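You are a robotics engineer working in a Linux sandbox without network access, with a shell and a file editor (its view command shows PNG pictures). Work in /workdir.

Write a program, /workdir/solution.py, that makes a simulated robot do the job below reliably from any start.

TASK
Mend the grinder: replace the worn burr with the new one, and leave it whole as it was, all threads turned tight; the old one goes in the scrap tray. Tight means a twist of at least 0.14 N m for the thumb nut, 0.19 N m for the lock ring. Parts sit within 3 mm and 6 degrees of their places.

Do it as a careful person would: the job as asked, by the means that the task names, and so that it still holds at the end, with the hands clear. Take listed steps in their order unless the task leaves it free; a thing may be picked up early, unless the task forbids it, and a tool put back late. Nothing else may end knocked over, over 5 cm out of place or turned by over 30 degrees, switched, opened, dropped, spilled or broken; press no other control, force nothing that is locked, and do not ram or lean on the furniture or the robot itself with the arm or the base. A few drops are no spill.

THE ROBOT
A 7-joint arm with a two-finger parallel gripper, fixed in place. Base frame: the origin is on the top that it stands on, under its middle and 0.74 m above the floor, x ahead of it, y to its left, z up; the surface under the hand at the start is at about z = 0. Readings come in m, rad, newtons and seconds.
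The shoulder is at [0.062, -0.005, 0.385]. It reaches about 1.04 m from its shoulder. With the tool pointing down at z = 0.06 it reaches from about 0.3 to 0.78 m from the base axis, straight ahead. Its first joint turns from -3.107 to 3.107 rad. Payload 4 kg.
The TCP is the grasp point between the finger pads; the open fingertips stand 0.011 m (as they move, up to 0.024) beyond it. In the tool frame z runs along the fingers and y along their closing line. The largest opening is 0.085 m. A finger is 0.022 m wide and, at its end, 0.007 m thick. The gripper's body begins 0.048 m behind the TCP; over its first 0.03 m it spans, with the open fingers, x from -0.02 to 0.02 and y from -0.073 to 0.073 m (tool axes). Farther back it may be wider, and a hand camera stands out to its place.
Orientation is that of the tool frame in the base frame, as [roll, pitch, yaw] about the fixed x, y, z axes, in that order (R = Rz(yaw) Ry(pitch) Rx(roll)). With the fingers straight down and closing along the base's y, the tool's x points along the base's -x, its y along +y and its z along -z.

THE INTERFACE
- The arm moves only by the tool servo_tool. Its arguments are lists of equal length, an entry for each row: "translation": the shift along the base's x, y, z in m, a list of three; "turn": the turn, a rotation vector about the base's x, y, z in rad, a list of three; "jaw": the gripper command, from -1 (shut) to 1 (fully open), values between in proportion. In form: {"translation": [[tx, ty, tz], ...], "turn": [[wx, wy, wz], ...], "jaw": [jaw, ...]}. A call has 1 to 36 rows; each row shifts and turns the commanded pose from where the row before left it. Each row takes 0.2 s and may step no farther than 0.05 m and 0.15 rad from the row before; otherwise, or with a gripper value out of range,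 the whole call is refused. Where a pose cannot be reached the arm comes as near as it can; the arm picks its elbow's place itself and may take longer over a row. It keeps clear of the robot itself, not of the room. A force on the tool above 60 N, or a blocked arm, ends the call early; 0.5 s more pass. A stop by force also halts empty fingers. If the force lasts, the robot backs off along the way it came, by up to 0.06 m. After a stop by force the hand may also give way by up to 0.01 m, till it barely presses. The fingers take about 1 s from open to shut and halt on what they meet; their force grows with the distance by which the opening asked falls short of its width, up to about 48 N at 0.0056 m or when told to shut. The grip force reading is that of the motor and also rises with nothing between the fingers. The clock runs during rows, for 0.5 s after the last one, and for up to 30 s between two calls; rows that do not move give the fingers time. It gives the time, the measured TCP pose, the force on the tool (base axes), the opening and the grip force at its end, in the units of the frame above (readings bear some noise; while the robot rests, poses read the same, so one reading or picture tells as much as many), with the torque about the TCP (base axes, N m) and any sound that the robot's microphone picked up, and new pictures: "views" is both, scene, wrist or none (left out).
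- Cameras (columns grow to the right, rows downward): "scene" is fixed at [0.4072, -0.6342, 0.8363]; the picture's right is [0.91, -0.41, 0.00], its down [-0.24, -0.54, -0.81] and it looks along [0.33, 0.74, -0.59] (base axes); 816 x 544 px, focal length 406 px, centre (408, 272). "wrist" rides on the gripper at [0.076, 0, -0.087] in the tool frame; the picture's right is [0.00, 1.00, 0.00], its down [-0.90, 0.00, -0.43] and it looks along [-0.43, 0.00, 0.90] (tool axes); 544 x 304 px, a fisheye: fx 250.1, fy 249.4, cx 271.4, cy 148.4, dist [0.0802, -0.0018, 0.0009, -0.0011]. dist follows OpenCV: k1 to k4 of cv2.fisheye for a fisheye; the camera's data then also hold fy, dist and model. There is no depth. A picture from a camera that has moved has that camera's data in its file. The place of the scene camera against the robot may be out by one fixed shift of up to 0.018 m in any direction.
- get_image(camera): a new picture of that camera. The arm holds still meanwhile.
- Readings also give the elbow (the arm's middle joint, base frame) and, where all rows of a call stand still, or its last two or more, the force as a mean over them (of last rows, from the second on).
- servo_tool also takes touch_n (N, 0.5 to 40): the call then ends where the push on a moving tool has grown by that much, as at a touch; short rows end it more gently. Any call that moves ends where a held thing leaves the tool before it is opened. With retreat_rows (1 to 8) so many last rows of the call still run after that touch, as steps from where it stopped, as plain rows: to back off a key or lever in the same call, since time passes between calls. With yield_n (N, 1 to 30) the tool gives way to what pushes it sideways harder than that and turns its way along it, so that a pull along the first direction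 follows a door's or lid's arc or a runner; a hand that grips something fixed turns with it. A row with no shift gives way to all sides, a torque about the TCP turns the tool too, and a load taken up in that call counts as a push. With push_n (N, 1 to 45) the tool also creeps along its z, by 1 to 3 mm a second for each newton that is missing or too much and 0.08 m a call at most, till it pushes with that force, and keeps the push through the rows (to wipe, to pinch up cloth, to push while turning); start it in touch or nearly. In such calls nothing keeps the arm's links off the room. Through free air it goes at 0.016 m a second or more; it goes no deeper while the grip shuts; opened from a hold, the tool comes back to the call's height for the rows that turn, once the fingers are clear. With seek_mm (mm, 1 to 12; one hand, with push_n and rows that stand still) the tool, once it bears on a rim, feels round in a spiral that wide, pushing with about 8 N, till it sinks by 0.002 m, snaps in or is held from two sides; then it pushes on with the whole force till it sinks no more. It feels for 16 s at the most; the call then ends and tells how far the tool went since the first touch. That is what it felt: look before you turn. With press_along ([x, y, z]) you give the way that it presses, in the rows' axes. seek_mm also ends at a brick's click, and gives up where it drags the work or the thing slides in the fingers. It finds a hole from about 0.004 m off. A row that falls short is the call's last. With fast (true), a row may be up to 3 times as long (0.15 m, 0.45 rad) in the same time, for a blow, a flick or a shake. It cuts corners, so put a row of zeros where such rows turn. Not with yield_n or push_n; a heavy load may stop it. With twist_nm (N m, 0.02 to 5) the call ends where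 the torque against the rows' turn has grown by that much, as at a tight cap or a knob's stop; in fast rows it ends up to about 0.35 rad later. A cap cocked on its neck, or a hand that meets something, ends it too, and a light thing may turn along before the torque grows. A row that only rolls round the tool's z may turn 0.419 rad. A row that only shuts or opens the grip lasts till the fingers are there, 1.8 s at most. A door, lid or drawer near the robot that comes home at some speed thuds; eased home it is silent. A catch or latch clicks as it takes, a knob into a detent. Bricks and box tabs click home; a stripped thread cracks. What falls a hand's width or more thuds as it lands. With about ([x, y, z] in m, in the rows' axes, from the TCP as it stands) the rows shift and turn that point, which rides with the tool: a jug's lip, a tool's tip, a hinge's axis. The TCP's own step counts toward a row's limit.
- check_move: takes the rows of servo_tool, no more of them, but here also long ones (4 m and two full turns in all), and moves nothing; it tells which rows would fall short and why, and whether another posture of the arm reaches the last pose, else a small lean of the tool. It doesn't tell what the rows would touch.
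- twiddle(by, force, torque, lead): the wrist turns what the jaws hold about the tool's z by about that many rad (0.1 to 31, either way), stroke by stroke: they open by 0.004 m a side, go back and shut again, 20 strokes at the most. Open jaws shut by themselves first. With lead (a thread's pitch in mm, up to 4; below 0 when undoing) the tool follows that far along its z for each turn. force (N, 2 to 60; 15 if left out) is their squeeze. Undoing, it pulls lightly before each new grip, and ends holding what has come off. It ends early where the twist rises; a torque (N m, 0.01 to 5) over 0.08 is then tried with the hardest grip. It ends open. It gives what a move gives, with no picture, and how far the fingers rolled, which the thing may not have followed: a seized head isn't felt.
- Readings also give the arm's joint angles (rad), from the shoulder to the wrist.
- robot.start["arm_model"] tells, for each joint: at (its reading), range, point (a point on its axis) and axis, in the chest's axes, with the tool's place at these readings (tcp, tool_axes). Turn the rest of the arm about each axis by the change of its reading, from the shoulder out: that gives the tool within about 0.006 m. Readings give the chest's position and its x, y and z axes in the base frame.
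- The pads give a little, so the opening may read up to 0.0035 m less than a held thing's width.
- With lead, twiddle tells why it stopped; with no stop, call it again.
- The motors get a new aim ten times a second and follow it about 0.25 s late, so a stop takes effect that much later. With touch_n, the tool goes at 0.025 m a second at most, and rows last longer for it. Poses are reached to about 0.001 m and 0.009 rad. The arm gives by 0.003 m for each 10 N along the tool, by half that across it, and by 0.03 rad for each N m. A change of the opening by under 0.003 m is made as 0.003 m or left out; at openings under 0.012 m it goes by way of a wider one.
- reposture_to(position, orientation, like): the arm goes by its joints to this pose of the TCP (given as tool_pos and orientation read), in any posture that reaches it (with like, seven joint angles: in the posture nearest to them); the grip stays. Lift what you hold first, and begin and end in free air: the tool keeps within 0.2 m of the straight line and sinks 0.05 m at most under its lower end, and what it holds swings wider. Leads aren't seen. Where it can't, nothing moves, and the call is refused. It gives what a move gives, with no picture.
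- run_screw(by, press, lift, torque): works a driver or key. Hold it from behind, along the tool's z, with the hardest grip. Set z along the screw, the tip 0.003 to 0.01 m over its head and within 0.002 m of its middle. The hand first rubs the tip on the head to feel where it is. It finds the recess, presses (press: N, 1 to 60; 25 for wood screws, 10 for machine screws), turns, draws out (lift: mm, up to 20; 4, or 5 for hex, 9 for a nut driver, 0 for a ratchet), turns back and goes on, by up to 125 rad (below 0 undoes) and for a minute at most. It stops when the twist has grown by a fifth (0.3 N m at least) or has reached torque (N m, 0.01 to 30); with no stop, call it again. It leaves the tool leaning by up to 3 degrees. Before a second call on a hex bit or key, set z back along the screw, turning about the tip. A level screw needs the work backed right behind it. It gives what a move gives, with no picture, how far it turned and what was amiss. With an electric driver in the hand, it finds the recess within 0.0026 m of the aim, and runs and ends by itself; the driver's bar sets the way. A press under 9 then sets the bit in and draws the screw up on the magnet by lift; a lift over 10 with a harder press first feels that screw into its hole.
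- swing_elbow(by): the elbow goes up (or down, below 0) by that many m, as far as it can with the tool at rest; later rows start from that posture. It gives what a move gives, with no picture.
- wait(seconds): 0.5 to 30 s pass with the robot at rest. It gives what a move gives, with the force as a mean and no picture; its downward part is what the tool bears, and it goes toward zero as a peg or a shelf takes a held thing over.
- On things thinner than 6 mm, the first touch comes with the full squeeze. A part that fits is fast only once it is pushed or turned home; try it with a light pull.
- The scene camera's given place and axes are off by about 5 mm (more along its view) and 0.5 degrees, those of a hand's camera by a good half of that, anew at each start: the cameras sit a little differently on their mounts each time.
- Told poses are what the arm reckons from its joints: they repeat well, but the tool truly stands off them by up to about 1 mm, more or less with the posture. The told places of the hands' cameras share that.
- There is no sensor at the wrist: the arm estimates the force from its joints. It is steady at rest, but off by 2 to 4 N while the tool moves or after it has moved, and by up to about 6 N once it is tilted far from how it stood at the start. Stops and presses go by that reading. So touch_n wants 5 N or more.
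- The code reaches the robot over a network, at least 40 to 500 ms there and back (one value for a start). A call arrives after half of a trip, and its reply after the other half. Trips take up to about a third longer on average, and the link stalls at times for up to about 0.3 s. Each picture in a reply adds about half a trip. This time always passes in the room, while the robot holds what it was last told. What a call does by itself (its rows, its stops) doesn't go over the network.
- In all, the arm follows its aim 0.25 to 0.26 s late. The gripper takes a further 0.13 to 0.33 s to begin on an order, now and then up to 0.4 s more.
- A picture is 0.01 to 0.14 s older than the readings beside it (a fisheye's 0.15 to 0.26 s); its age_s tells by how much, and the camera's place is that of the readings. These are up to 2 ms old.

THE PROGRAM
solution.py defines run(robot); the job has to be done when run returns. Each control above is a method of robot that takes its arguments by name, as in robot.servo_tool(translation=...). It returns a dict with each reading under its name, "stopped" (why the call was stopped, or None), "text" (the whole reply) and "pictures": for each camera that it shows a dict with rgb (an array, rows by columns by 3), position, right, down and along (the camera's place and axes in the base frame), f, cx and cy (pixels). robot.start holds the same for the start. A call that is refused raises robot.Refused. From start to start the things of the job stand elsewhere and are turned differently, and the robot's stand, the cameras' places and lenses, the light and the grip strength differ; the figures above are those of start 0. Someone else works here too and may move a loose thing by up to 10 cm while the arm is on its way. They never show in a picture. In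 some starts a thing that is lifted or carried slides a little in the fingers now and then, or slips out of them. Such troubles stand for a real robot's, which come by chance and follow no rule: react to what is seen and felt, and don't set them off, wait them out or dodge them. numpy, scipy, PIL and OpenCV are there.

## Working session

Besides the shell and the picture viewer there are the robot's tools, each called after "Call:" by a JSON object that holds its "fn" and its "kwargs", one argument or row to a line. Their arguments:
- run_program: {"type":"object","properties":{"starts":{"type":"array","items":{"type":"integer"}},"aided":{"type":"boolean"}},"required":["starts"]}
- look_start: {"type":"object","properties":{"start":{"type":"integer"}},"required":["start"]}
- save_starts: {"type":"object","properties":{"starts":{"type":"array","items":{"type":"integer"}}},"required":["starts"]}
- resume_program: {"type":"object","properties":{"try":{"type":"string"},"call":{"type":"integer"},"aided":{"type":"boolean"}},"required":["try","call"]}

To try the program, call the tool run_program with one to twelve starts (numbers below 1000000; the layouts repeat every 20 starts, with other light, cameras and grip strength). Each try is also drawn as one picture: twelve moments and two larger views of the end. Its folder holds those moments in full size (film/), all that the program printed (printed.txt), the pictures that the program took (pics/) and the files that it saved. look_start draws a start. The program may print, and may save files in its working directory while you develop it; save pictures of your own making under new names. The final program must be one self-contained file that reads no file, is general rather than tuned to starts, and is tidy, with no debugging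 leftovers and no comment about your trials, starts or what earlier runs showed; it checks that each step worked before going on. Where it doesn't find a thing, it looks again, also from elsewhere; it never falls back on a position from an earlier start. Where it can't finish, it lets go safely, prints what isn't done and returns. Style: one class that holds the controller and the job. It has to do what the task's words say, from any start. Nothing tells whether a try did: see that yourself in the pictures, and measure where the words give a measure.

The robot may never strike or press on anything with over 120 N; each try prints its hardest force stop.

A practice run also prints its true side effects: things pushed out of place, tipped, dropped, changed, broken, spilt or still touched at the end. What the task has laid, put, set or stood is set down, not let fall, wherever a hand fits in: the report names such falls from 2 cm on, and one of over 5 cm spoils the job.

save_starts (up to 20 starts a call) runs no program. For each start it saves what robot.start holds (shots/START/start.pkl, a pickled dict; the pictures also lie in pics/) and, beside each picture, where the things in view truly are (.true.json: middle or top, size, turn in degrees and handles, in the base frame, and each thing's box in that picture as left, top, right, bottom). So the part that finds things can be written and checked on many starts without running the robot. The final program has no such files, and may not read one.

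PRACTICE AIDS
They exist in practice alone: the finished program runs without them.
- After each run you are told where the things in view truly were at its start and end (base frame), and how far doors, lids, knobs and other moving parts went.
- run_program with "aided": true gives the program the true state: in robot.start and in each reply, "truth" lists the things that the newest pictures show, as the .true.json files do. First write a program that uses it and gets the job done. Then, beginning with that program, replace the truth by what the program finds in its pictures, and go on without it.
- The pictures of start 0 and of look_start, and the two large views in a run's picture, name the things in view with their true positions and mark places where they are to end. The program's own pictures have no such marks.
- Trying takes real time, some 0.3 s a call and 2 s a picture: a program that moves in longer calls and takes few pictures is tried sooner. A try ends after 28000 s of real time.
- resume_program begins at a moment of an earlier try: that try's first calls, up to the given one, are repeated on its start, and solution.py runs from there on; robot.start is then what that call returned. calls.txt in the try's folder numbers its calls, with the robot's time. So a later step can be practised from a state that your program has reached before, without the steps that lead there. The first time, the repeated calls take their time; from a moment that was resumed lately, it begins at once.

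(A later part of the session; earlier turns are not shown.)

```bash
cd /workdir && wc -l dev/p*.py && cat dev/p1.py
```

```text
  320 dev/p1.py
  297 dev/p2.py
  356 dev/p3.py
  973 total
"""Change the burr of a bench coffee grinder: strip it, scrap the worn burr, build it up again."""
from types import SimpleNamespace

import cv2
import numpy as np
from scipy import ndimage, optimize
from scipy.spatial.transform import Rotation


def part(name, seat, height, radius, width, hold, rims, entry, rest=None, pitch=0.0, torque=0.0, squeeze=0.0, least=0.5):
    """One part of the grinder; lengths are in m.

    seat, entry, rest: height of its foot when fitted, where it first meets its guide, and where it
    stops before it is screwed down. width, squeeze: the opening that holds it and the one asked.
    hold: height of the TCP over its foot in the grip. rims: its circular edges, (radius, height).
    pitch and torque (N m) belong to its thread.
    """
    return SimpleNamespace(name=name, seat=seat, height=height, radius=radius, width=width, hold=hold, rims=rims,
                           entry=entry, rest=rest or seat, pitch=pitch, torque=torque, squeeze=squeeze,
                           least=least, opening=min(width + 0.026, 0.085))


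BURR_RIMS = [(0.0102, 0.026), (0.0041, 0.026)]
LID = part("lid", 0.216, 0.028, 0.029, 0.018, 0.039, [(0.0287, 0.0105), (0.0085, 0.0275)], 0.222, least=0.35)
HOPPER = part("hopper", 0.162, 0.060, 0.0285, 0.0568, 0.056, [(0.028, 0.060)], 0.170, squeeze=0.053, least=0.2)
LOCK_RING = part("lock ring", 0.135, 0.035, 0.0295, 0.0588, 0.037, [(0.0195, 0.035), (0.0285, 0.035)], 0.146,
                 rest=0.139, pitch=0.002, torque=0.35, squeeze=0.0555, least=0.35)
RING_BURR = part("ring burr", 0.132, 0.028, 0.026, 0.046, 0.039, [(0.0229, 0.028), (0.0165, 0.028)], 0.146)
NUT = part("thumb nut", 0.169, 0.012, 0.011, 0.0215, 0.026, [(0.0105, 0.012), (0.0042, 0.012)], 0.178,
           rest=0.176, pitch=0.00125, torque=0.22)
FEEDER = part("feeder", 0.160, 0.009, 0.011, 0.0204, 0.026, [(0.0041, 0.009), (0.0097, 0.009)], 0.178)
WORN_BURR = part("worn burr", 0.134, 0.026, 0.015, 0.0204, 0.042, BURR_RIMS, 0.178)
NEW_BURR = part("new burr", 0.134, 0.026, 0.015, 0.0204, 0.042, BURR_RIMS, 0.178)

BODY_TOP = 0.13
TAB_RADIUS, TAB_HEIGHT = 0.0248, 0.0135
TRAY_SIZE, TRAY_FLOOR, TRAY_RIM = np.array([0.13, 0.10]), 0.004, 0.025

SHOULDER = np.array([0.06, 0.0, 0.385])
WRIST_TO_TCP, WRIST_REACH = 0.31, (0.262, 0.705)
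MAX_ROLL, STROKE, MAX_OPENING = 2.5, 2.4, 0.085
SURVEY_HEIGHT, TRAVEL_HEIGHT, SEARCH_HEIGHT = 0.42, 0.33, 0.17
UP = np.array([0.0, 0.0, 1.0])


# Geometry

def wrap(angle, period=2 * np.pi):
    return (angle + period / 2) % period - period / 2


def unit(angle):
    return np.stack([np.cos(angle), np.sin(angle)], -1)


def length(vectors):
    return np.linalg.norm(vectors, axis=-1)


def ramp(value, low, high):
    return np.clip((value - low) / (high - low), 0.0, 1.0)


def at(places, height):
    """The same x and y at another height."""
    places = np.asarray(places, float)
    return np.concatenate([places[..., :2], np.full(places.shape[:-1] + (1,), height)], -1)


def grid(centre, half, cell):
    steps = np.arange(-round(half / cell), round(half / cell) + 1) * cell
    return np.stack(np.meshgrid(centre[0] + steps, centre[1] + steps), -1)


def box_distance(places, centre, yaw, size):
    """Distance from a turned rectangle, negative inside it."""
    beyond = np.abs((places - centre) @ np.c_[unit(yaw), unit(yaw + np.pi / 2)]) - np.asarray(size) / 2
    return length(np.maximum(beyond, 0)) + np.minimum(beyond.max(-1), 0)


def peaks(places, scores, floor, apart, count):
    """The best places that score over floor and lie apart, as (place, score)."""
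    scores, found = np.array(scores, float), []
    while len(found) < count and scores.max() > floor:
        best = np.unravel_index(scores.argmax(), scores.shape)
        found.append((places[best], scores[best]))
        scores[length(places - places[best]) < apart] = -np.inf
    return found


def bearing(place):
    return np.arctan2(place[1] - SHOULDER[1], place[0] - SHOULDER[0])


def lean_for(position):
    """The least outward lean of the fingers that keeps the wrist within the arm's reach."""
    leans = np.linspace(-0.9, 0.9, 181)
    span = np.hypot(length(position[:2] - SHOULDER[:2]) - WRIST_TO_TCP * np.sin(leans),
                    position[2] - SHOULDER[2] + WRIST_TO_TCP * np.cos(leans))
    return leans[np.argmin(np.abs(leans) + 1e3 * np.abs(span - np.clip(span, *WRIST_REACH)))]


def tool_axes(position, roll):
    """Fingers down, leaning if need be; at roll 0 the camera is on the side away from the base."""
    heading = bearing(position) + roll
    upright = np.c_[at(unit(heading), 0), at(unit(heading - np.pi / 2), 0), -UP]
    hinge = at(unit(bearing(position) - np.pi / 2), 0)
    return Rotation.from_rotvec(hinge * lean_for(position)).as_matrix() @ upright


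# Pictures

def make_view(picture):
    view = {key: picture.get(key) for key in ("f", "cx", "cy", "dist", "model")}
    return dict(view, fy=picture.get("fy", picture["f"]), position=np.array(picture["position"], float),
                axes=np.c_[picture["right"], picture["down"], picture["along"]],
                image=np.asarray(picture["rgb"], np.float32), clear=np.ones(picture["rgb"].shape[:2], np.uint8))


def remounted(view, error):
    """The view with its camera shifted and turned by error, given in the camera's axes."""
    return dict(view, position=view["position"] + view["axes"] @ error[:3],
                axes=view["axes"] @ Rotation.from_rotvec(error[3:]).as_matrix())


def project(view, points):
    local = (np.asarray(points, float) - view["position"]) @ view["axes"]
    side = length(local[..., :2]) + 1e-12
    angle = np.minimum(np.arctan2(side, local[..., 2]), 1.55)
    fisheye = view["model"] == "fisheye"
    spread = angle * np.polyval([*view["dist"][::-1], 1.0], angle ** 2) if fisheye else np.tan(angle)
    return local[..., :2] * (spread / side)[..., None] * [view["f"], view["fy"]] + [view["cx"], view["cy"]]


def sample(view, points):
    """The colours at a 2-D array of points, and which of them the camera can see."""
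    pixels = project(view, points).astype(np.float32)
    colour = cv2.remap(view["image"], pixels, None, cv2.INTER_CUBIC, borderMode=cv2.BORDER_REPLICATE)
    return np.maximum(colour, 0), cv2.remap(view["clear"], pixels, None, cv2.INTER_NEAREST) > 0


def masked(view, solids):
    """The view without the pixels that convex solids, given by their corners, cover."""
    clear = view["clear"].copy()
    for corners in solids:
        cv2.fillConvexPoly(clear, cv2.convexHull(project(view, corners).round().astype(np.int32)), 0)
    return dict(view, clear=clear)


def finger_solids(gap):
    """Corners of the fingers and their links in the tool frame."""
    tip, half = np.interp(gap, [0.03, 0.06, 0.085], [0.024, 0.02, 0.011]), gap / 2 - 0.0005
    finger = [(half, tip), (half + 0.011, tip), (half + 0.02, tip - 0.04), (half, tip - 0.07)]
    links = [(half + 0.002, tip - 0.044), (half + 0.03, tip - 0.044), (0.08, -0.05), (0.08, -0.08), (half, -0.08)]
    return [np.array([(x, side * y, z) for x in (-width, width) for y, z in profile])
            for side in (-1, 1) for profile, width in ((finger, 0.012), (links, 0.017))]


def pixel_size(view, point):
    return length(view["position"] - point) / view["f"]


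def hues(colour):
    """Log ratios of red to green and of green to blue, which shade hardly changes."""
    shade = np.log(colour + 12.0)
    return shade[..., 0] - shade[..., 1], shade[..., 1] - shade[..., 2]


def redness(colour):
    warm, yellow = hues(colour)
    return ramp(warm - 0.7 * np.maximum(yellow, 0), 0.3, 0.6)


def rim_scores(view, near, half, rims):
    """For the places of a grid round near, how well a part's rims would follow edges there (up to 1)."""
    cell = 0.8 * pixel_size(view, near + UP * rims[0][1])
    pad = int(max(radius for radius, _ in rims) / cell) + 4
    places = grid(near, (round(half / cell) + pad) * cell, cell)
    spokes = grid((0, 0), pad * cell, cell) @ [1, 1j]
    total = 0.0
    for radius, height in rims:
        colour, seen = sample(view, at(places, near[2] + height))
        shade = cv2.GaussianBlur(np.log(colour + 25.0), (0, 0), 0.7)
        slope = cv2.Sobel(shade, -1, 1, 0, scale=0.125) + 1j * cv2.Sobel(shade, -1, 0, 1, scale=0.125)
        edge = (slope ** 2).mean(2) / ((np.abs(slope) ** 2).mean(2) + 0.02 ** 2) * seen
        band = np.exp(-0.5 * ((np.abs(spokes) - radius) / (0.6 * cell)) ** 2)
        band /= band.sum()
        ring = band * np.exp(2j * np.angle(spokes))
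        match = cv2.filter2D(edge.real, -1, ring.real) + cv2.filter2D(edge.imag, -1, ring.imag)
        total = total + match / np.maximum(cv2.filter2D(seen.astype(float), -1, band), 0.7)
    return places[pad:-pad, pad:-pad], total[pad:-pad, pad:-pad] / len(rims)


def rim_edges(view, centre, radius, reach):
    """Along spokes of a circle: the spokes, how far outside it the nearest edge lies, and its weight."""
    spokes = unit(np.linspace(0, 2 * np.pi, int(np.clip(radius * 6000, 40, 120)), endpoint=False))
    offsets, step = np.linspace(-1.3 * reach, 1.3 * reach, 33, retstep=True)
    colour, seen = sample(view, centre + at(spokes[:, None] * (radius + offsets)[:, None], 0))
    pixel = pixel_size(view, centre) / step
    slope = length(ndimage.gaussian_filter1d(colour, 0.5 * pixel, 1, order=1, mode="nearest")) * pixel
    inner = slope[:, 1:-1]
    crests = inner * (inner >= slope[:, :-2]) * (inner > slope[:, 2:]) * np.exp(-(offsets[1:-1] / reach) ** 2)
    best = crests.argmax(1) + 1
    before, top, after = (slope[np.arange(len(spokes)), best + k] for k in (-1, 0, 1))
    between = np.clip(0.5 * (after - before) / np.maximum(2 * top - before - after, 1e-6), -1, 1)
    weight = top ** 2 / (top ** 2 + 12.0 ** 2) * seen.all(1) * (crests.max(1) > 0)
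    return spokes, offsets[best] + step * between, weight


def fit_rims(view, foot, rims):
    """Refine a part's foot to a fraction of a pixel; also gives how much larger each rim looks."""
    foot, growth = np.array(foot, float), np.zeros(len(rims))
    for reach in (0.002, 0.0012, 0.0012):
        edges = [rim_edges(view, foot + UP * height, radius + grown, reach)
                 for (radius, height), grown in zip(rims, growth)]
        spokes, misses, weights = (np.concatenate(column) for column in zip(*edges))
        rows = np.c_[spokes, np.repeat(np.eye(len(rims)), [len(edge[1]) for edge in edges], axis=0)]
        change = np.zeros(rows.shape[1])
        for scale in np.array([2.0, 1.0, 0.6, 0.4, 0.4]) * pixel_size(view, foot):
            trusted = rows.T * weights / (1 + ((misses - rows @ change) / scale) ** 2) ** 2
            change = np.linalg.solve(trusted @ rows + 0.2 * np.eye(len(change)), trusted @ misses)
        foot[:2] += change[:2]
        growth = np.clip(growth + change[2:], -0.0015, 0.0015)
    return foot, growth


def locate(view, near, half, rims):
    """The foot of the part that fits best within half of near, at near's height, and its score."""
    places, scores = rim_scores(view, near, half, rims)
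    place, score = peaks(places, scores, -np.inf, half, 1)[0]
    return fit_rims(view, at(place, near[2]), rims)[0], score


def red_spots(view):
    """Places within reach where something as large and red as the grinder's body shows, best first."""
    places = grid(SHOULDER, 0.8, 0.005)
    colour, seen = sample(view, at(places, BODY_TOP - 0.02))
    in_reach = np.abs(length(places - SHOULDER[:2]) - 0.5) < 0.3
    amount = cv2.GaussianBlur(redness(colour) * seen * in_reach, (0, 0), 6)
    return [place for place, _ in peaks(places, amount, 0.2, 0.18, 3)]


def column_direction(views, axis):
    """The direction from the grinder's axis to its red column, and how surely that stands out (up to 1)."""
    angles = np.radians(np.arange(360))
    points = at(axis[:2] + unit(angles)[:, None] * np.linspace(0.08, 0.115, 15)[:, None], BODY_TOP - 0.004)
    red = np.min([np.where(seen, redness(colour), 2) for colour, seen in (sample(v, points) for v in views)], 0)
    red = np.where(red > 1, 0, red).mean(1)
    contrast = 2 * ndimage.uniform_filter1d(red, 45, mode="wrap") - 2 * ndimage.uniform_filter1d(red, 91, mode="wrap")
    rough = angles[contrast.argmax()]
    aside = wrap(angles - rough)
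    return rough + np.average(aside, weights=red * (np.abs(aside) < 0.62) + 1e-9), contrast.max()


def tab_direction(view, foot):
    """The direction of the ring burr's two red tabs, and how red they show (up to 1)."""
    angles = np.radians(np.arange(0, 360, 0.5))
    radii = TAB_RADIUS + np.linspace(-0.0008, 0.0008, 5)
    colour, seen = sample(view, foot + at(unit(angles)[:, None] * radii[:, None], TAB_HEIGHT))
    near_side = unit(angles) @ (view["position"] - foot)[:2] > -0.015
    red = (redness(colour) * seen).mean(1) * near_side
    amount = ndimage.uniform_filter1d(red, 31, mode="wrap")
    rough = angles[amount.argmax()]
    aside = wrap(angles - rough)
    return rough + np.average(aside, weights=red * (np.abs(aside) < 0.3) + 1e-9), amount.max()


def wood_tone(views, centre):
    """The table's colour as this camera sees it."""
    points = at(grid(centre, 0.25, 0.005), 0)
    return np.median(np.vstack([colour[seen] for colour, seen in (sample(v, points) for v in views)]), 0)


def tints(colour, wood):
    """How much redder and how much yellower than the table a colour is."""
    return [hue - plain for hue, plain in zip(hues(colour), hues(wood))]


def paleness(colour, wood):
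    """About 0 for a colour as rich as the table's, about 1 for white, grey and steel."""
    return -sum(tints(colour, wood)) / sum(hues(wood))


def yellowness(colour, wood):
    warm, yellow = tints(colour, wood)
    return ramp(yellow - 2.0 * warm, 0.3, 0.5)


def is_wood(colour, wood):
    return ((paleness(colour, wood) < 0.45) & (tints(colour, wood)[0] < 0.25) & (yellowness(colour, wood) < 0.3)
            & (colour[..., 0] > 0.3 * wood[0]))


def locate_tray(views, near, half, wood):
    """The middle of the yellow tray within half of near, its yaw, and its score (up to 1)."""
    cell = 0.004
    places = grid(near, half + 0.09, cell)
    samples = [sample(view, at(places, TRAY_RIM - 0.005)) for view in views]
    votes = sum((2 * yellowness(colour, wood) - 1) * seen for colour, seen in samples)
    votes = (votes / np.maximum(sum(seen for _, seen in samples), 1)).astype(np.float32)
    fits = []
    for yaw in np.radians(np.arange(0, 180, 6)):
        outside = box_distance(grid((0, 0), 0.1, cell), 0, yaw, TRAY_SIZE)
        wall, around = (outside < 0) & (outside > -0.012), (outside > 0) & (outside < 0.014)
        scores = cv2.filter2D(votes, -1, wall / wall.sum() - around / around.sum(), borderType=cv2.BORDER_CONSTANT)
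        place, score = peaks(places, scores / 2, -np.inf, cell, 1)[0]
        fits.append((place, yaw, score))
    return max(fits, key=lambda fit: fit[2])


def pale_spots(views, places, height, wood):
    """For the places of a 4 mm grid, how much a small pale face at that height stands out in the views."""
    total, count = 0.0, 0.0
    for colour, seen in (sample(view, at(places, height)) for view in views):
        pale = cv2.GaussianBlur(paleness(colour, wood), (0, 0), 1.0)
        apart = length(grid((0, 0), 7, 1))
        around = cv2.dilate(pale, ((apart > 5.5) & (apart < 7.5)).astype(np.uint8))
        seen = ndimage.binary_erosion(seen, iterations=3)
        total, count = total + np.clip(pale - around, 0, 0.3) * seen, count + seen
    return total / np.maximum(count, 1.5)
```

```bash
cd /workdir && cat dev/p2.py dev/p3.py
```

```text
# The controller and the job

class Mender:
    """Drives the arm through the job. A step that cannot be finished raises RuntimeError."""

    def __init__(self, robot):
        self.robot = robot
        self.mount = None                # the camera's told place and axes in the tool frame
        self.mount_error = np.zeros(6)   # how far the camera truly is from there
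        self.bias = np.zeros(3)          # of the position readings against the camera's told place
        self.axis = self.column = self.slots = self.wood = self.tray = None
        self.table = self.room = None    # a grid over the table, and its distance from anything in the way
        self.lying = {}                  # name -> foot of each loose part on the table
        self.cluttered = []              # places that turned out not to be free
        self.held = None
        self.grasp = None                # foot of the held part in the tool frame
        self.upright = None              # its own vertical in the tool frame
        self.view = None
        self.accept(robot.start)
        self.jaw = self.gap
        self.aim, self.aim_axes = self.position, self.axes

    # Readings and motion

    def accept(self, reply):
        """Take over a reply's readings. A hand picture gives the steadiest pose."""
        self.reply, self.gap = reply, reply["finger_gap"]
        self.position = np.array(reply["tool_pos"]) + self.bias
        self.axes = Rotation.from_euler("xyz", reply["orientation"]).as_matrix()
        picture = (reply.get("pictures") or {}).get("wrist")
        if picture is not None:
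            told = make_view(picture)
            if self.mount is not None:
                self.axes = told["axes"] @ self.mount[1].T
                self.position = told["position"] - self.axes @ self.mount[0]
            told["clear"] = np.pad(told["clear"][2:-24, 14:-14], ((2, 24), (14, 14)))
            fingers = [self.position + corners @ self.axes.T for corners in finger_solids(self.gap)]
            self.view = masked(remounted(told, self.mount_error), fingers)
            self.view.update(told=dict(told, clear=self.view["clear"]), reply=reply)

    @property
    def heading(self):
        return np.arctan2(self.axes[1, 0], self.axes[0, 0])

    @property
    def roll(self):
        wrist = self.reply["joint angles"][6]
        return wrist + wrap(self.heading - bearing(self.position) - wrist)

    @property
    def foot(self):
        return self.position + self.axes @ self.grasp

    def follow(self, poses, look=False, **options):
        """Lead the commanded pose through poses, one a row. Returns why it stopped short, or None."""
        poses = list(poses) + [poses[-1]] * (2 if look else 0)
        while poses:
            batch, poses = poses[:36], poses[36:]
            path = [(self.aim, self.aim_axes)] + batch
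            self.accept(self.robot.servo_tool(
                translation=[(b[0] - a[0]).tolist() for a, b in zip(path, batch)],
                turn=[Rotation.from_matrix(b[1] @ a[1].T).as_rotvec().round(7).tolist() for a, b in zip(path, batch)],
                jaw=[float(np.clip(2 * self.jaw / MAX_OPENING - 1, -1, 1))] * len(batch),
                views="wrist" if look and not poses else "none", **options))
            self.aim, self.aim_axes = batch[-1]
            stop = self.reply["stopped"] or ("out of reach" if "out of reach" in self.reply["text"] else None)
            if stop:
                if "on the row's line" in self.reply["text"]:
                    nearest = min(path, key=lambda pose: length(pose[0] - self.position))
                    self.aim, self.aim_axes = at(nearest[0], self.position[2]), nearest[1]
                else:
                    self.aim, self.aim_axes = self.position, self.axes
                if look:
                    self.look()
                return stop
        return None

    def line(self, position, axes=None, step=0.03):
        """Poses along a straight line from the commanded one."""
        shift = position - self.aim
        turn = np.zeros(3) if axes is None else Rotation.from_matrix(axes @ self.aim_axes.T).as_rotvec()
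        only_rolls = not shift.any() and length(np.cross(turn, self.aim_axes[:, 2])) < 1e-6
        rows = int(np.ceil(max(length(shift) / step, length(turn) / (0.24 if only_rolls else 0.14), 1)))
        return [(self.aim + shift * share, Rotation.from_rotvec(turn * share).as_matrix() @ self.aim_axes)
                for share in np.arange(1, rows + 1) / rows]

    def move(self, position, axes=None, step=0.03, **options):
        return self.follow(self.line(position, axes, step), **options)

    def shift(self, by, step=0.03, **options):
        return self.move(self.aim + by, step=step, **options)

    def trim(self, level=False):
        """In free air, put half of what the hand stands off its commanded pose down to that pose."""
        self.aim = (self.aim + self.position) / 2
        if level:
            self.aim_axes = Rotation.from_matrix([self.aim_axes, self.axes]).mean().as_matrix()

    def look(self):
        self.accept(self.robot.servo_tool(translation=[[0, 0, 0]], turn=[[0, 0, 0]], views="wrist",
                                          jaw=[float(np.clip(2 * self.jaw / MAX_OPENING - 1, -1, 1))]))
        return self.view

    def set_jaw(self, opening, look=False):
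        self.jaw = opening
        self.follow([(self.aim, self.aim_axes)], look=look)

    def rise(self, height=TRAVEL_HEIGHT):
        if self.aim[2] < height - 0.005:
            above = at(self.aim, height)
            return self.move(above, tool_axes(above, self.roll))
        return None

    def travel(self, position, roll, look=False):
        """Go up, round the base to above position and down to it. False if a held part was lost."""
        height = max(position[2], TRAVEL_HEIGHT)
        stop = self.rise()
        if not stop:
            self.trim(level=True)
            ends = [np.array([bearing(p), length(p[:2] - SHOULDER[:2]), p[2], r])
                    for p, r in ((self.aim, self.roll), (at(position, height), roll))]
            change = ends[1] - ends[0]
            turn = abs(change[0] + change[3]) + 2 * abs(lean_for(at(position, height)) - lean_for(self.aim))
            rows = int(max(length(change[:3] * [0.8, 1, 1]) / 0.03, turn / 0.12)) + 1
            poses = []
            for angle, radius, z, rolled in np.linspace(*ends, rows + 1)[1:]:
                point = at(SHOULDER[:2] + radius * unit(angle), z)
                poses.append((point, tool_axes(point, rolled)))
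            stop = self.follow(poses, look=look and position[2] == height)
        if not stop and position[2] < height:
            stop = self.move(position, tool_axes(position, roll), look=look)
        if self.held and not self.holding():
            return False
        if stop:
            raise RuntimeError(f"the arm was stopped on its way ({stop})")
        return True

    def reposture(self, position, roll):
        """Go to a pose with the elbow up and the wrist in the middle of its range."""
        axes = tool_axes(position, roll)
        try:
            self.accept(self.robot.reposture_to(
                position=position.tolist(), orientation=Rotation.from_matrix(axes).as_euler("xyz").tolist(),
                like=[float(bearing(position)), 0.5, 0.0, 1.8, 0.0, 0.85, float(roll)]))
            self.aim, self.aim_axes = self.position, self.axes
        except self.robot.Refused:
            self.travel(position, roll)

    def holding(self):
        """Whether the part is still between the fingers."""
        if self.held and abs(self.gap - self.held.width) > 0.0028:
            self.held = None
        return self.held is not None

    def lower(self, foot_height, step):
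        """Lower the held part till its foot is at that height; true if it touched before."""
        return bool(self.shift(UP * (foot_height - self.foot[2]), step, touch_n=6))

    def release(self):
        """Open the fingers and draw them up clear of the part."""
        self.set_jaw(self.held.opening)
        self.held = None
        self.shift(UP * 0.03, 0.015, look=True)

    # Getting to know the bench

    def find_grinder(self):
        """Go over red things, then along the whole table, till the lid shows on a red body."""
        scene = make_view(self.robot.start["pictures"]["scene"])
        guesses = red_spots(scene) + red_spots(self.view)
        guesses += [SHOULDER[:2] + 0.55 * unit(angle) for angle in np.linspace(-1.8, 1.8, 7)]
        for guess in guesses:
            for _ in range(2):
                self.reposture(at(guess, SURVEY_HEIGHT), 0.0)
                places, scores = rim_scores(self.look(), at(guess, LID.seat), 0.16, LID.rims)
                for place, _ in peaks(places, scores, 0.35, 0.02, 3):
                    ring = at(place + 0.038 * unit(np.linspace(0, 2 * np.pi, 60))[None], BODY_TOP)
                    if redness(sample(self.view, ring)[0]).mean() > 0.2:
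                        return place
                nearby = [spot for spot in red_spots(self.view) if length(spot - guess) < 0.3]
                if not nearby:
                    break
                guess = nearby[0] + 0.04 * unit(bearing(nearby[0]))
        raise RuntimeError("the grinder was not found")

    def calibrate(self, views, target, search):
        """Find the camera's mounting error and the grinder's axis from views of a fitted part."""
        top = target.seat + target.rims[0][1]
        spread = np.array([0.004, 0.004, 0.007, 0.006, 0.006, 0.006])

        def misses(state, sightings):
            centre = np.r_[state[6:8], top + state[8]]
            pixels = [project(remounted(told, state[:6]), centre) - pixel for told, pixel in sightings]
            return np.r_[np.ravel(pixels) / 0.25, state[:6] / spread, state[8] / 0.0003]

        for half in (search, 0.004, 0.002):
            sightings = []
            for view in views:
                seen = remounted(view["told"], self.mount_error)
                foot, score = locate(seen, at(self.axis, target.seat), half, target.rims)
                if score > 0.3:
                    sightings.append((view["told"], project(seen, at(foot, top))))
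            if len(sightings) < 3:
                raise RuntimeError(f"the {target.name} does not show on the grinder")
            fit = optimize.least_squares(misses, np.r_[self.mount_error, self.axis, 0], args=(sightings,),
                                         x_scale=0.001, loss="soft_l1")
            self.mount_error, self.axis = fit.x[:6], fit.x[6:8]
        return fit

    def views_round(self, heights):
        """Pictures from over the grinder with the camera on three sides of it, at each of the heights."""
        views = []
        for roll in (0.0, 2.09, -2.09):
            for height in heights:
                position = at(self.axis, height)
                if abs(roll - self.roll) > 3:
                    self.move(position, tool_axes(position, 0.0))
                self.move(position, tool_axes(position, roll), look=True)
                views.append(self.view)
            heights = heights[::-1]
        return views

    def survey(self):
        """Locate the grinder, calibrate the hand camera and map the table."""
        self.axis = self.find_grinder()
        views = self.views_round([SURVEY_HEIGHT, 0.29])
        told = [view["told"] for view in views]
        positions = np.array([view["reply"]["tool_pos"] for view in views])
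        turns = Rotation.from_euler("xyz", [view["reply"]["orientation"] for view in views])
        arms = np.array([camera["position"] for camera in told]) - positions
        place = turns.inv().apply(arms).mean(0)
        self.mount = place, (turns.inv() * Rotation.from_matrix([camera["axes"] for camera in told])).mean().as_matrix()
        self.bias = (arms - turns.apply(place)).mean(0)
        self.calibrate(views, LID, 0.025)

        views = [remounted(camera, self.mount_error) for camera in told]
        self.column, certainty = column_direction(views, self.axis)
        if certainty < 0.3:
            raise RuntimeError("the grinder's body does not show")
        self.slots = self.column + np.pi / 2
        self.wood = wood_tone(views, self.axis)
        self.table = grid(self.axis, 0.52, 0.004)
        middle, yaw, score = locate_tray(views, self.axis, 0.45, self.wood)
        if score > 0.35:
            self.tray = middle, yaw
        bare = np.any([is_wood(colour, self.wood) & seen for colour, seen in
                       (sample(view, at(self.table, 0)) for view in views)], 0)
        known = (self.from_grinder(self.table) < 0.025) | (self.from_tray(self.table) < 0.015)
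        blocked = ndimage.binary_opening(~bare & ~known, iterations=3)
        blocked |= box_distance(self.table, (0.02, 0), 0.0, (0.23, 0.32)) < 0
        self.room = ndimage.distance_transform_edt(np.pad(~blocked[1:-1, 1:-1], 1)) * 0.004
        spots = pale_spots(views, self.table, NEW_BURR.height, self.wood)
        spots *= (self.from_grinder(self.table) > 0.01) & (self.from_tray(self.table) > 0) & (self.room > 0.015)
        guesses = [(pale + max(rim_scores(view, at(place, 0), 0.008, BURR_RIMS)[1].max() for view in views), *place)
                   for place, pale in peaks(self.table, spots, -1.0, 0.03, 8)]
        self.lying[NEW_BURR.name] = at(max(guesses)[1:], 0)

    def from_grinder(self, places):
        """Distance from the grinder's base plate and the tabs that it is screwed down by."""
        middle = self.axis + 0.04 * unit(self.column)
        return np.minimum(*(box_distance(places, middle, self.column, size) for size in ((0.19, 0.1), (0.15, 0.15))))

    def from_tray(self, places):
        return box_distance(places, *self.tray, TRAY_SIZE) if self.tray else np.ones(np.shape(places)[:-1])

    def room_at(self, places):
        cells = (np.asarray(places)[..., ::-1] - self.table[0, 0, ::-1]) / 0.004
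        return ndimage.map_coordinates(self.room, np.moveaxis(np.atleast_2d(cells), -1, 0), order=1)

    def best_roll(self, place, wanted=None):
        """The roll that keeps camera and fingers clear at a place on the table, near a wanted line if any."""
        rolls = np.linspace(-MAX_ROLL, MAX_ROLL, 251)
        ahead, aside = unit(bearing(place) + rolls), unit(bearing(place) + rolls + np.pi / 2)
        others = [foot[:2] for foot in self.lying.values() if length(foot[:2] - place[:2]) > 0.02]
        cost = 0.3 * np.abs(rolls) + 20 * np.abs(lean_for(at(place, 0.04)) * np.sin(rolls))
        if wanted is not None:
            cost += np.abs(wrap(bearing(place) + rolls - wanted, np.pi))
        for x, y, radius in ((0.085, 0, 0.03), (-0.05, 0, 0.025), (0, 0.05, 0.025), (0, -0.05, 0.025)):
            centres = place[:2] + x * ahead + y * aside
            clear = np.minimum(self.room_at(centres), self.from_grinder(centres))
            if y:
                clear = np.min([clear] + [length(centres - other) - 0.01 for other in others], 0)
< truncated lines 285-345 >
... near)
        roll = self.best_roll(foot, tab_direction(self.view, foot)[0] if part is RING_BURR else None)
        self.jaw = part.opening
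        if length(foot[:2] - self.position[:2]) > 0.015 or abs(roll - self.roll) > 0.2:
            self.travel(at(foot, SEARCH_HEIGHT), roll)
        axes = tool_axes(foot + UP * (part.hold + 0.04), roll)
        reach = UP * (part.hold - 0.02 + 0.011 * length(axes[:2, 2])) - 0.02 * axes[:, 2]
        for above, options in ((0.03, {}), (0.0, {"step": 0.005, "touch_n": 8})):
            stop = self.move(foot + reach + UP * above, axes, look=True, **options)
            foot = None if stop else self.spot(part, foot, 0.008)
            if foot is None:
                return False
        if not self.close_on(part, foot):
            return False
        self.shift(UP * 0.03, 0.008)
        return self.holding()

    def set_down(self, foot):
        """Lower the held part to a place, let go once it bears on it. False if it was lost before."""
        part = self.held
        if self.shift(foot + UP * 0.02 - self.foot) and not self.holding():
            return False
        touched = any(self.lower(foot[2] - 0.012, 0.002) and self.foot[2] < foot[2] + 0.012 for _ in range(3))
        if not self.holding():
            return False
        if not touched:
            raise RuntimeError(f"the {part.name} could not be set down")
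        self.lying[part.name] = at(self.foot, foot[2])
        self.release()
        return True

    def park(self, part):
        """Stand the held part on a free place of the table. False if it was lost on the way."""
        upright = self.axes.T @ UP if self.upright is None else self.upright
        for _ in range(5):
            place = self.free_place()
            if not self.travel(at(place, TRAVEL_HEIGHT), self.best_roll(place), look=True):
                return False
            colour, seen = sample(self.view, at(grid(place, 0.04, 0.002), 0))
            if ndimage.binary_opening(~is_wood(colour, self.wood) & seen, iterations=3).sum() < 40:
                self.move(self.aim, self.levelled(upright))
                return self.set_down(at(place, 0))
            self.cluttered.append(place)
        raise RuntimeError(f"no free place was found for the {part.name}")

    def levelled(self, upright):
        """The commanded axes, tipped so that a direction given in the tool frame points up."""
        return Rotation.align_vectors([UP], [self.aim_axes @ upright])[0].as_matrix() @ self.aim_axes

    def find_tray(self):
        """Go over the tray and measure its place anew. False if the held part was lost on the way."""
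        for position, roll in self.lookouts(self.tray[0] if self.tray else self.axis):
            for _ in range(4):
                if not self.travel(at(position, TRAVEL_HEIGHT), roll, look=True):
                    return False
                middle, yaw, score = locate_tray([self.view], position, 0.15, self.wood)
                if score < 0.35:
                    break
                self.tray = middle, yaw
                if length(middle - position[:2]) < 0.015:
                    return True
                position, roll = middle, self.best_roll(middle)
        raise RuntimeError("the scrap tray was not found")

    def scrap(self, part):
        """Stand the held part in the tray and see that it is there."""
        for _ in range(4):
            if not self.find_tray():
                return False
            above = at(self.tray[0], 0.12)
            self.move(above, tool_axes(above, self.roll), look=True)
            middle, _, score = locate_tray([self.view], above, 0.1, self.wood)
            if score > 0.25 and length(middle - above[:2]) < 0.02:
                break
        if not (self.holding() and self.set_down(at(self.tray[0], TRAY_FLOOR))):
            return False
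        self.find_tray()
        if self.from_tray(self.lying[part.name][:2]) < -part.radius:
            return True
        colour, _ = sample(self.view, at(grid(self.tray[0], 0.035, 0.002), TRAY_RIM / 2))
        return (tints(colour, self.wood)[0] > 0.15).sum() > 80

    # Work on the grinder

    def work_roll(self, tab=0.0):
        """The roll over the grinder at which a direction tab off the hand's heading lies along the slots."""
        return wrap(self.slots - tab - bearing(self.axis), np.pi)

    def over_grinder(self, roll, look=False):
        """Travel to over the axis. False if the held part was lost on the way."""
        above = at(self.axis, TRAVEL_HEIGHT)
        return self.travel(above, roll, look=look)

    def ease_down(self, offset, place, heights):
        """Bring the point at offset from the TCP down over place in steps that each correct its aim."""
        stop = self.move(at(place, heights[0]) - self.axes @ offset, step=0.02)
        for height in heights[1:]:
            if stop:
                break
            if height < heights[1]:
                self.trim()
            goal = at(place, height) - self.axes @ offset
            stop = self.move(goal, step=max(0.001, (self.aim[2] - goal[2]) / 5), look=True, touch_n=8)
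        return not stop

    def surround(self, part, foot, roll):
        """Put the open fingers round a part on the grinder."""
        self.jaw = part.opening
        self.over_grinder(roll)
        return self.ease_down(np.zeros(3), foot, foot[2] + part.hold + np.array([0.025, 0.003, 0.0]))

    def foot_height(self, part, low, high):
        """The height of a part on the grinder's axis in the newest picture, or None if it is not there."""
        foot, score = locate(self.view, at(self.axis, (low + high) / 2), 0.5 * (high - low) + 0.002, part.rims)
        sight = at(foot, foot[2] + part.rims[0][1]) - self.view["position"]
        share = (self.axis - foot[:2]) @ sight[:2] / (sight[:2] @ sight[:2])
        foot = foot + share * sight
        return foot[2] if score > part.least and length(foot[:2] - self.axis) < 0.0025 else None

    def stroke(self, part, height, way, **options):
        """Take a fresh grip on a threaded part and turn it up (way 1) or down (way -1).

        height is where its foot is expected. Returns where it was seen and why the turn stopped.
        """
        self.set_jaw(part.width + 0.011)
        grip = at(self.axis, height + part.hold)
        self.move(grip, tool_axes(grip, self.roll))
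        self.move(self.aim, tool_axes(grip, -way * STROKE / 2), look=True)
        seen = self.foot_height(part, height - 0.002, height + 0.002)
        self.set_jaw(part.squeeze)
        self.held = part
        if not self.holding():
            return None, None
        grip = grip + UP * way * part.pitch * STROKE / (2 * np.pi)
        return seen, self.move(grip, tool_axes(grip, way * STROKE / 2), **options)

    def unscrew(self, part, height):
        """Turn a part up its thread till a light pull lifts it. Returns the height of its foot then."""
        advance = part.pitch * STROKE / (2 * np.pi)
        for _ in range(int(2 * (part.rest - part.seat) / advance) + 3):
            seen, _ = self.stroke(part, height, 1)
            height = min((height + (seen or height)) / 2 + advance, part.rest + 0.0005)
            if not self.holding():
                break
            if height > part.rest - 0.001:
                if not self.shift(UP * 0.005, 0.001, touch_n=6):
                    return height + 0.005
                self.move(at(self.aim, height + part.hold))
        raise RuntimeError(f"the {part.name} did not come off its thread")

    def take_off(self, part, foot):
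        """Grip a part on the grinder, undo it if it is on its thread and lift it. False if it got away."""
        threaded = part.pitch and foot[2] < part.rest + 0.002
        if not self.surround(part, foot, -STROKE / 2 if threaded else self.work_roll()):
            return False
        if threaded:
            foot = at(self.axis, self.unscrew(part, foot[2]))
        if not self.close_on(part, foot):
            return False
        self.upright = self.axes.T @ UP
        self.shift(UP * max(part.entry + 0.012 - foot[2], 0.012), 0.004)
        return self.holding()

    def on_grinder(self, part):
        """The foot of a part that rests anywhere on its guide, from two sides' pictures, or None."""
        self.jaw = MAX_OPENING
        self.over_grinder(self.roll)
        position, views = at(self.axis, part.entry + part.hold + 0.04), []
        for roll in (-0.8, 0.8):
            self.move(position, tool_axes(position, roll), look=True)
            views.append(self.view)
        fits = []
        for height in np.arange(part.seat, part.entry + 0.004, 0.001):
            (one, first), (other, second) = (locate(v, at(self.axis, height), 0.008, part.rims) for v in views)
            fits.append((min(first, second) - 50 * length(one - other), *(one + other) / 2))
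        return np.array(max(fits)[1:]) if max(fits)[0] > part.least else None

    def slide(self):
        """How far the held part shows off the place where it was gripped."""
        seen, score = locate(self.view, self.foot, 0.006, self.held.rims)
        return seen - self.foot if score > self.held.least else None

    def insert(self, part):
        """Feel the held part onto its guide and down to its stop. False if it will not go."""
        spiral = [np.zeros(2)] * 2 + [r * unit(a) for r, n in ((0.0007, 4), (0.0014, 6))
                                      for a in self.heading + np.linspace(0, 2 * np.pi, n, endpoint=False)]
        heights = [0.014, 0.009, 0.007, 0.005, 0.003, 0.0015]
        for aside in spiral:
            self.ease_down(self.grasp, self.axis + aside, part.entry + np.array(heights))
            touched = self.lower(part.entry - 0.004, 0.001)
            if not touched and part.rest + 0.004 < self.foot[2] - 0.002:
                touched = self.lower(part.rest + 0.004, 0.002)
            if not touched:
                self.lower(part.rest - 0.006, 0.001)
            if not self.holding():
                return False
            self.look()
            if self.foot[2] < part.rest + 0.0012:
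                return True
            if self.foot[2] < part.entry - 0.003:
                self.shift(UP * (part.rest - 0.004 - self.foot[2]), 0.0015, touch_n=10)
                if self.foot[2] < part.rest + 0.0012:
                    return True
            else:
                seen, score = locate(self.view, at(self.foot, part.entry), 0.004, part.rims)
                if score > part.least:
                    self.grasp = (seen - self.position) @ self.axes * [1, 0, 1]
            self.shift(UP * (part.entry + 0.009 - self.foot[2]), 0.003, look=True)
            heights = heights[-5:]
        return False

    def screw_down(self, part):
        """Turn the held part, which rests on its thread, till it is down on its seat and tight."""
        advance = part.pitch * STROKE / (2 * np.pi)
        middle, axes = self.aim + self.aim_axes @ self.grasp, self.aim_axes
        turns = [Rotation.from_rotvec(-UP * STROKE * share).as_matrix() @ axes for share in np.arange(1, 25) / 24]
        self.follow([(middle - UP * advance * (1 + k / 24) - turn @ self.grasp, turn) for k, turn in enumerate(turns)])
        height, stalls = part.rest - advance, 0
        for _ in range(int(2 * (part.rest - part.seat) / advance) + 6):
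            seen, stop = self.stroke(part, height, -1, twist_nm=part.torque)
            if not self.holding():
                return False
            height = max((height + (seen or height)) / 2 - advance * (0.5 - self.roll / STROKE), part.seat)
            stalls += height < part.seat + 0.0007 and (bool(stop) or 0.5)
            if stalls >= 3:
                return True
        return False

    def fit(self, part):
        """Put the held part into its place and see that it sits there."""
        roll = STROKE / 2 if part.pitch else self.work_roll()
        if length(self.upright[:2]) > 0.02:
            return False
        if part is RING_BURR:
            roll = self.work_roll(tab_direction(self.look(), self.foot)[0] - self.heading)
        if not self.over_grinder(roll, look=True):
            return False
        self.slide()
        if not self.insert(part):
            return False
        if part.pitch and not self.screw_down(part):
            return False
        self.release()
        height = self.foot_height(part, part.seat, part.seat)
        return True

    # The job

    def retrieve(self, part):
        """Get a part into the hand from wherever it stands or has fallen."""
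        if part.name not in self.lying:
            self.lying[part.name] = at(self.position, 0)
        near = self.lying[part.name]
        foot = self.on_grinder(part) if length(near[:2] - self.axis) < 0.04 else None
        if foot is not None:
            return self.take_off(part, foot)
        picked = self.pick(part, near)
        self.upright = self.axes.T @ UP
        return picked

    def deliver(self, part, put):
        """Have put() place the part; after a miss, take a fresh grip on it and try again."""
        for _ in range(6):
            if not (self.holding() or self.retrieve(part)):
                continue
            if put(part):
                return
            if self.holding():
                self.park(part)
        raise RuntimeError(f"the {part.name} could not be put in its place")

    def remove(self, part):
        if part is NUT:
            self.jaw = MAX_OPENING
            self.over_grinder(0.0)
            self.calibrate(self.views_round([0.25, 0.205]), NUT, 0.004)
        if not self.take_off(part, at(self.axis, part.seat)):
            self.lying[part.name] = at(self.axis, 0)
        self.deliver(part, self.scrap if part is WORN_BURR else self.park)

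    def withdraw(self):
        """Stand down whatever is still held, and take the hand up and clear."""
        try:
            if self.holding():
                self.park(self.held)
        finally:
            self.rise()

    def mend(self):
        stack = [LID, HOPPER, LOCK_RING, RING_BURR, NUT, FEEDER]
        steps = [("survey the bench", self.survey),
                 ("find the new burr", lambda: self.search(NEW_BURR, self.lying[NEW_BURR.name]))]
        steps += [(f"take off the {p.name}", lambda p=p: self.remove(p)) for p in stack + [WORN_BURR]]
        steps += [(f"fit the {p.name}", lambda p=p: self.deliver(p, self.fit)) for p in [NEW_BURR] + stack[::-1]]
        try:
            while steps:
                steps[0][1]()
                steps.pop(0)
            print("The grinder is whole with its new burr, and the worn one is in the scrap tray.")
        except (RuntimeError, self.robot.Refused) as trouble:
            print(f"Stopped: {trouble}. Not done: {', '.join(name for name, _ in steps)}.")
        try:
            self.withdraw()
        except (RuntimeError, self.robot.Refused) as trouble:
            print(f"The hand could not be cleared: {trouble}.")


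def run(robot):
    Mender(robot).mend()
```

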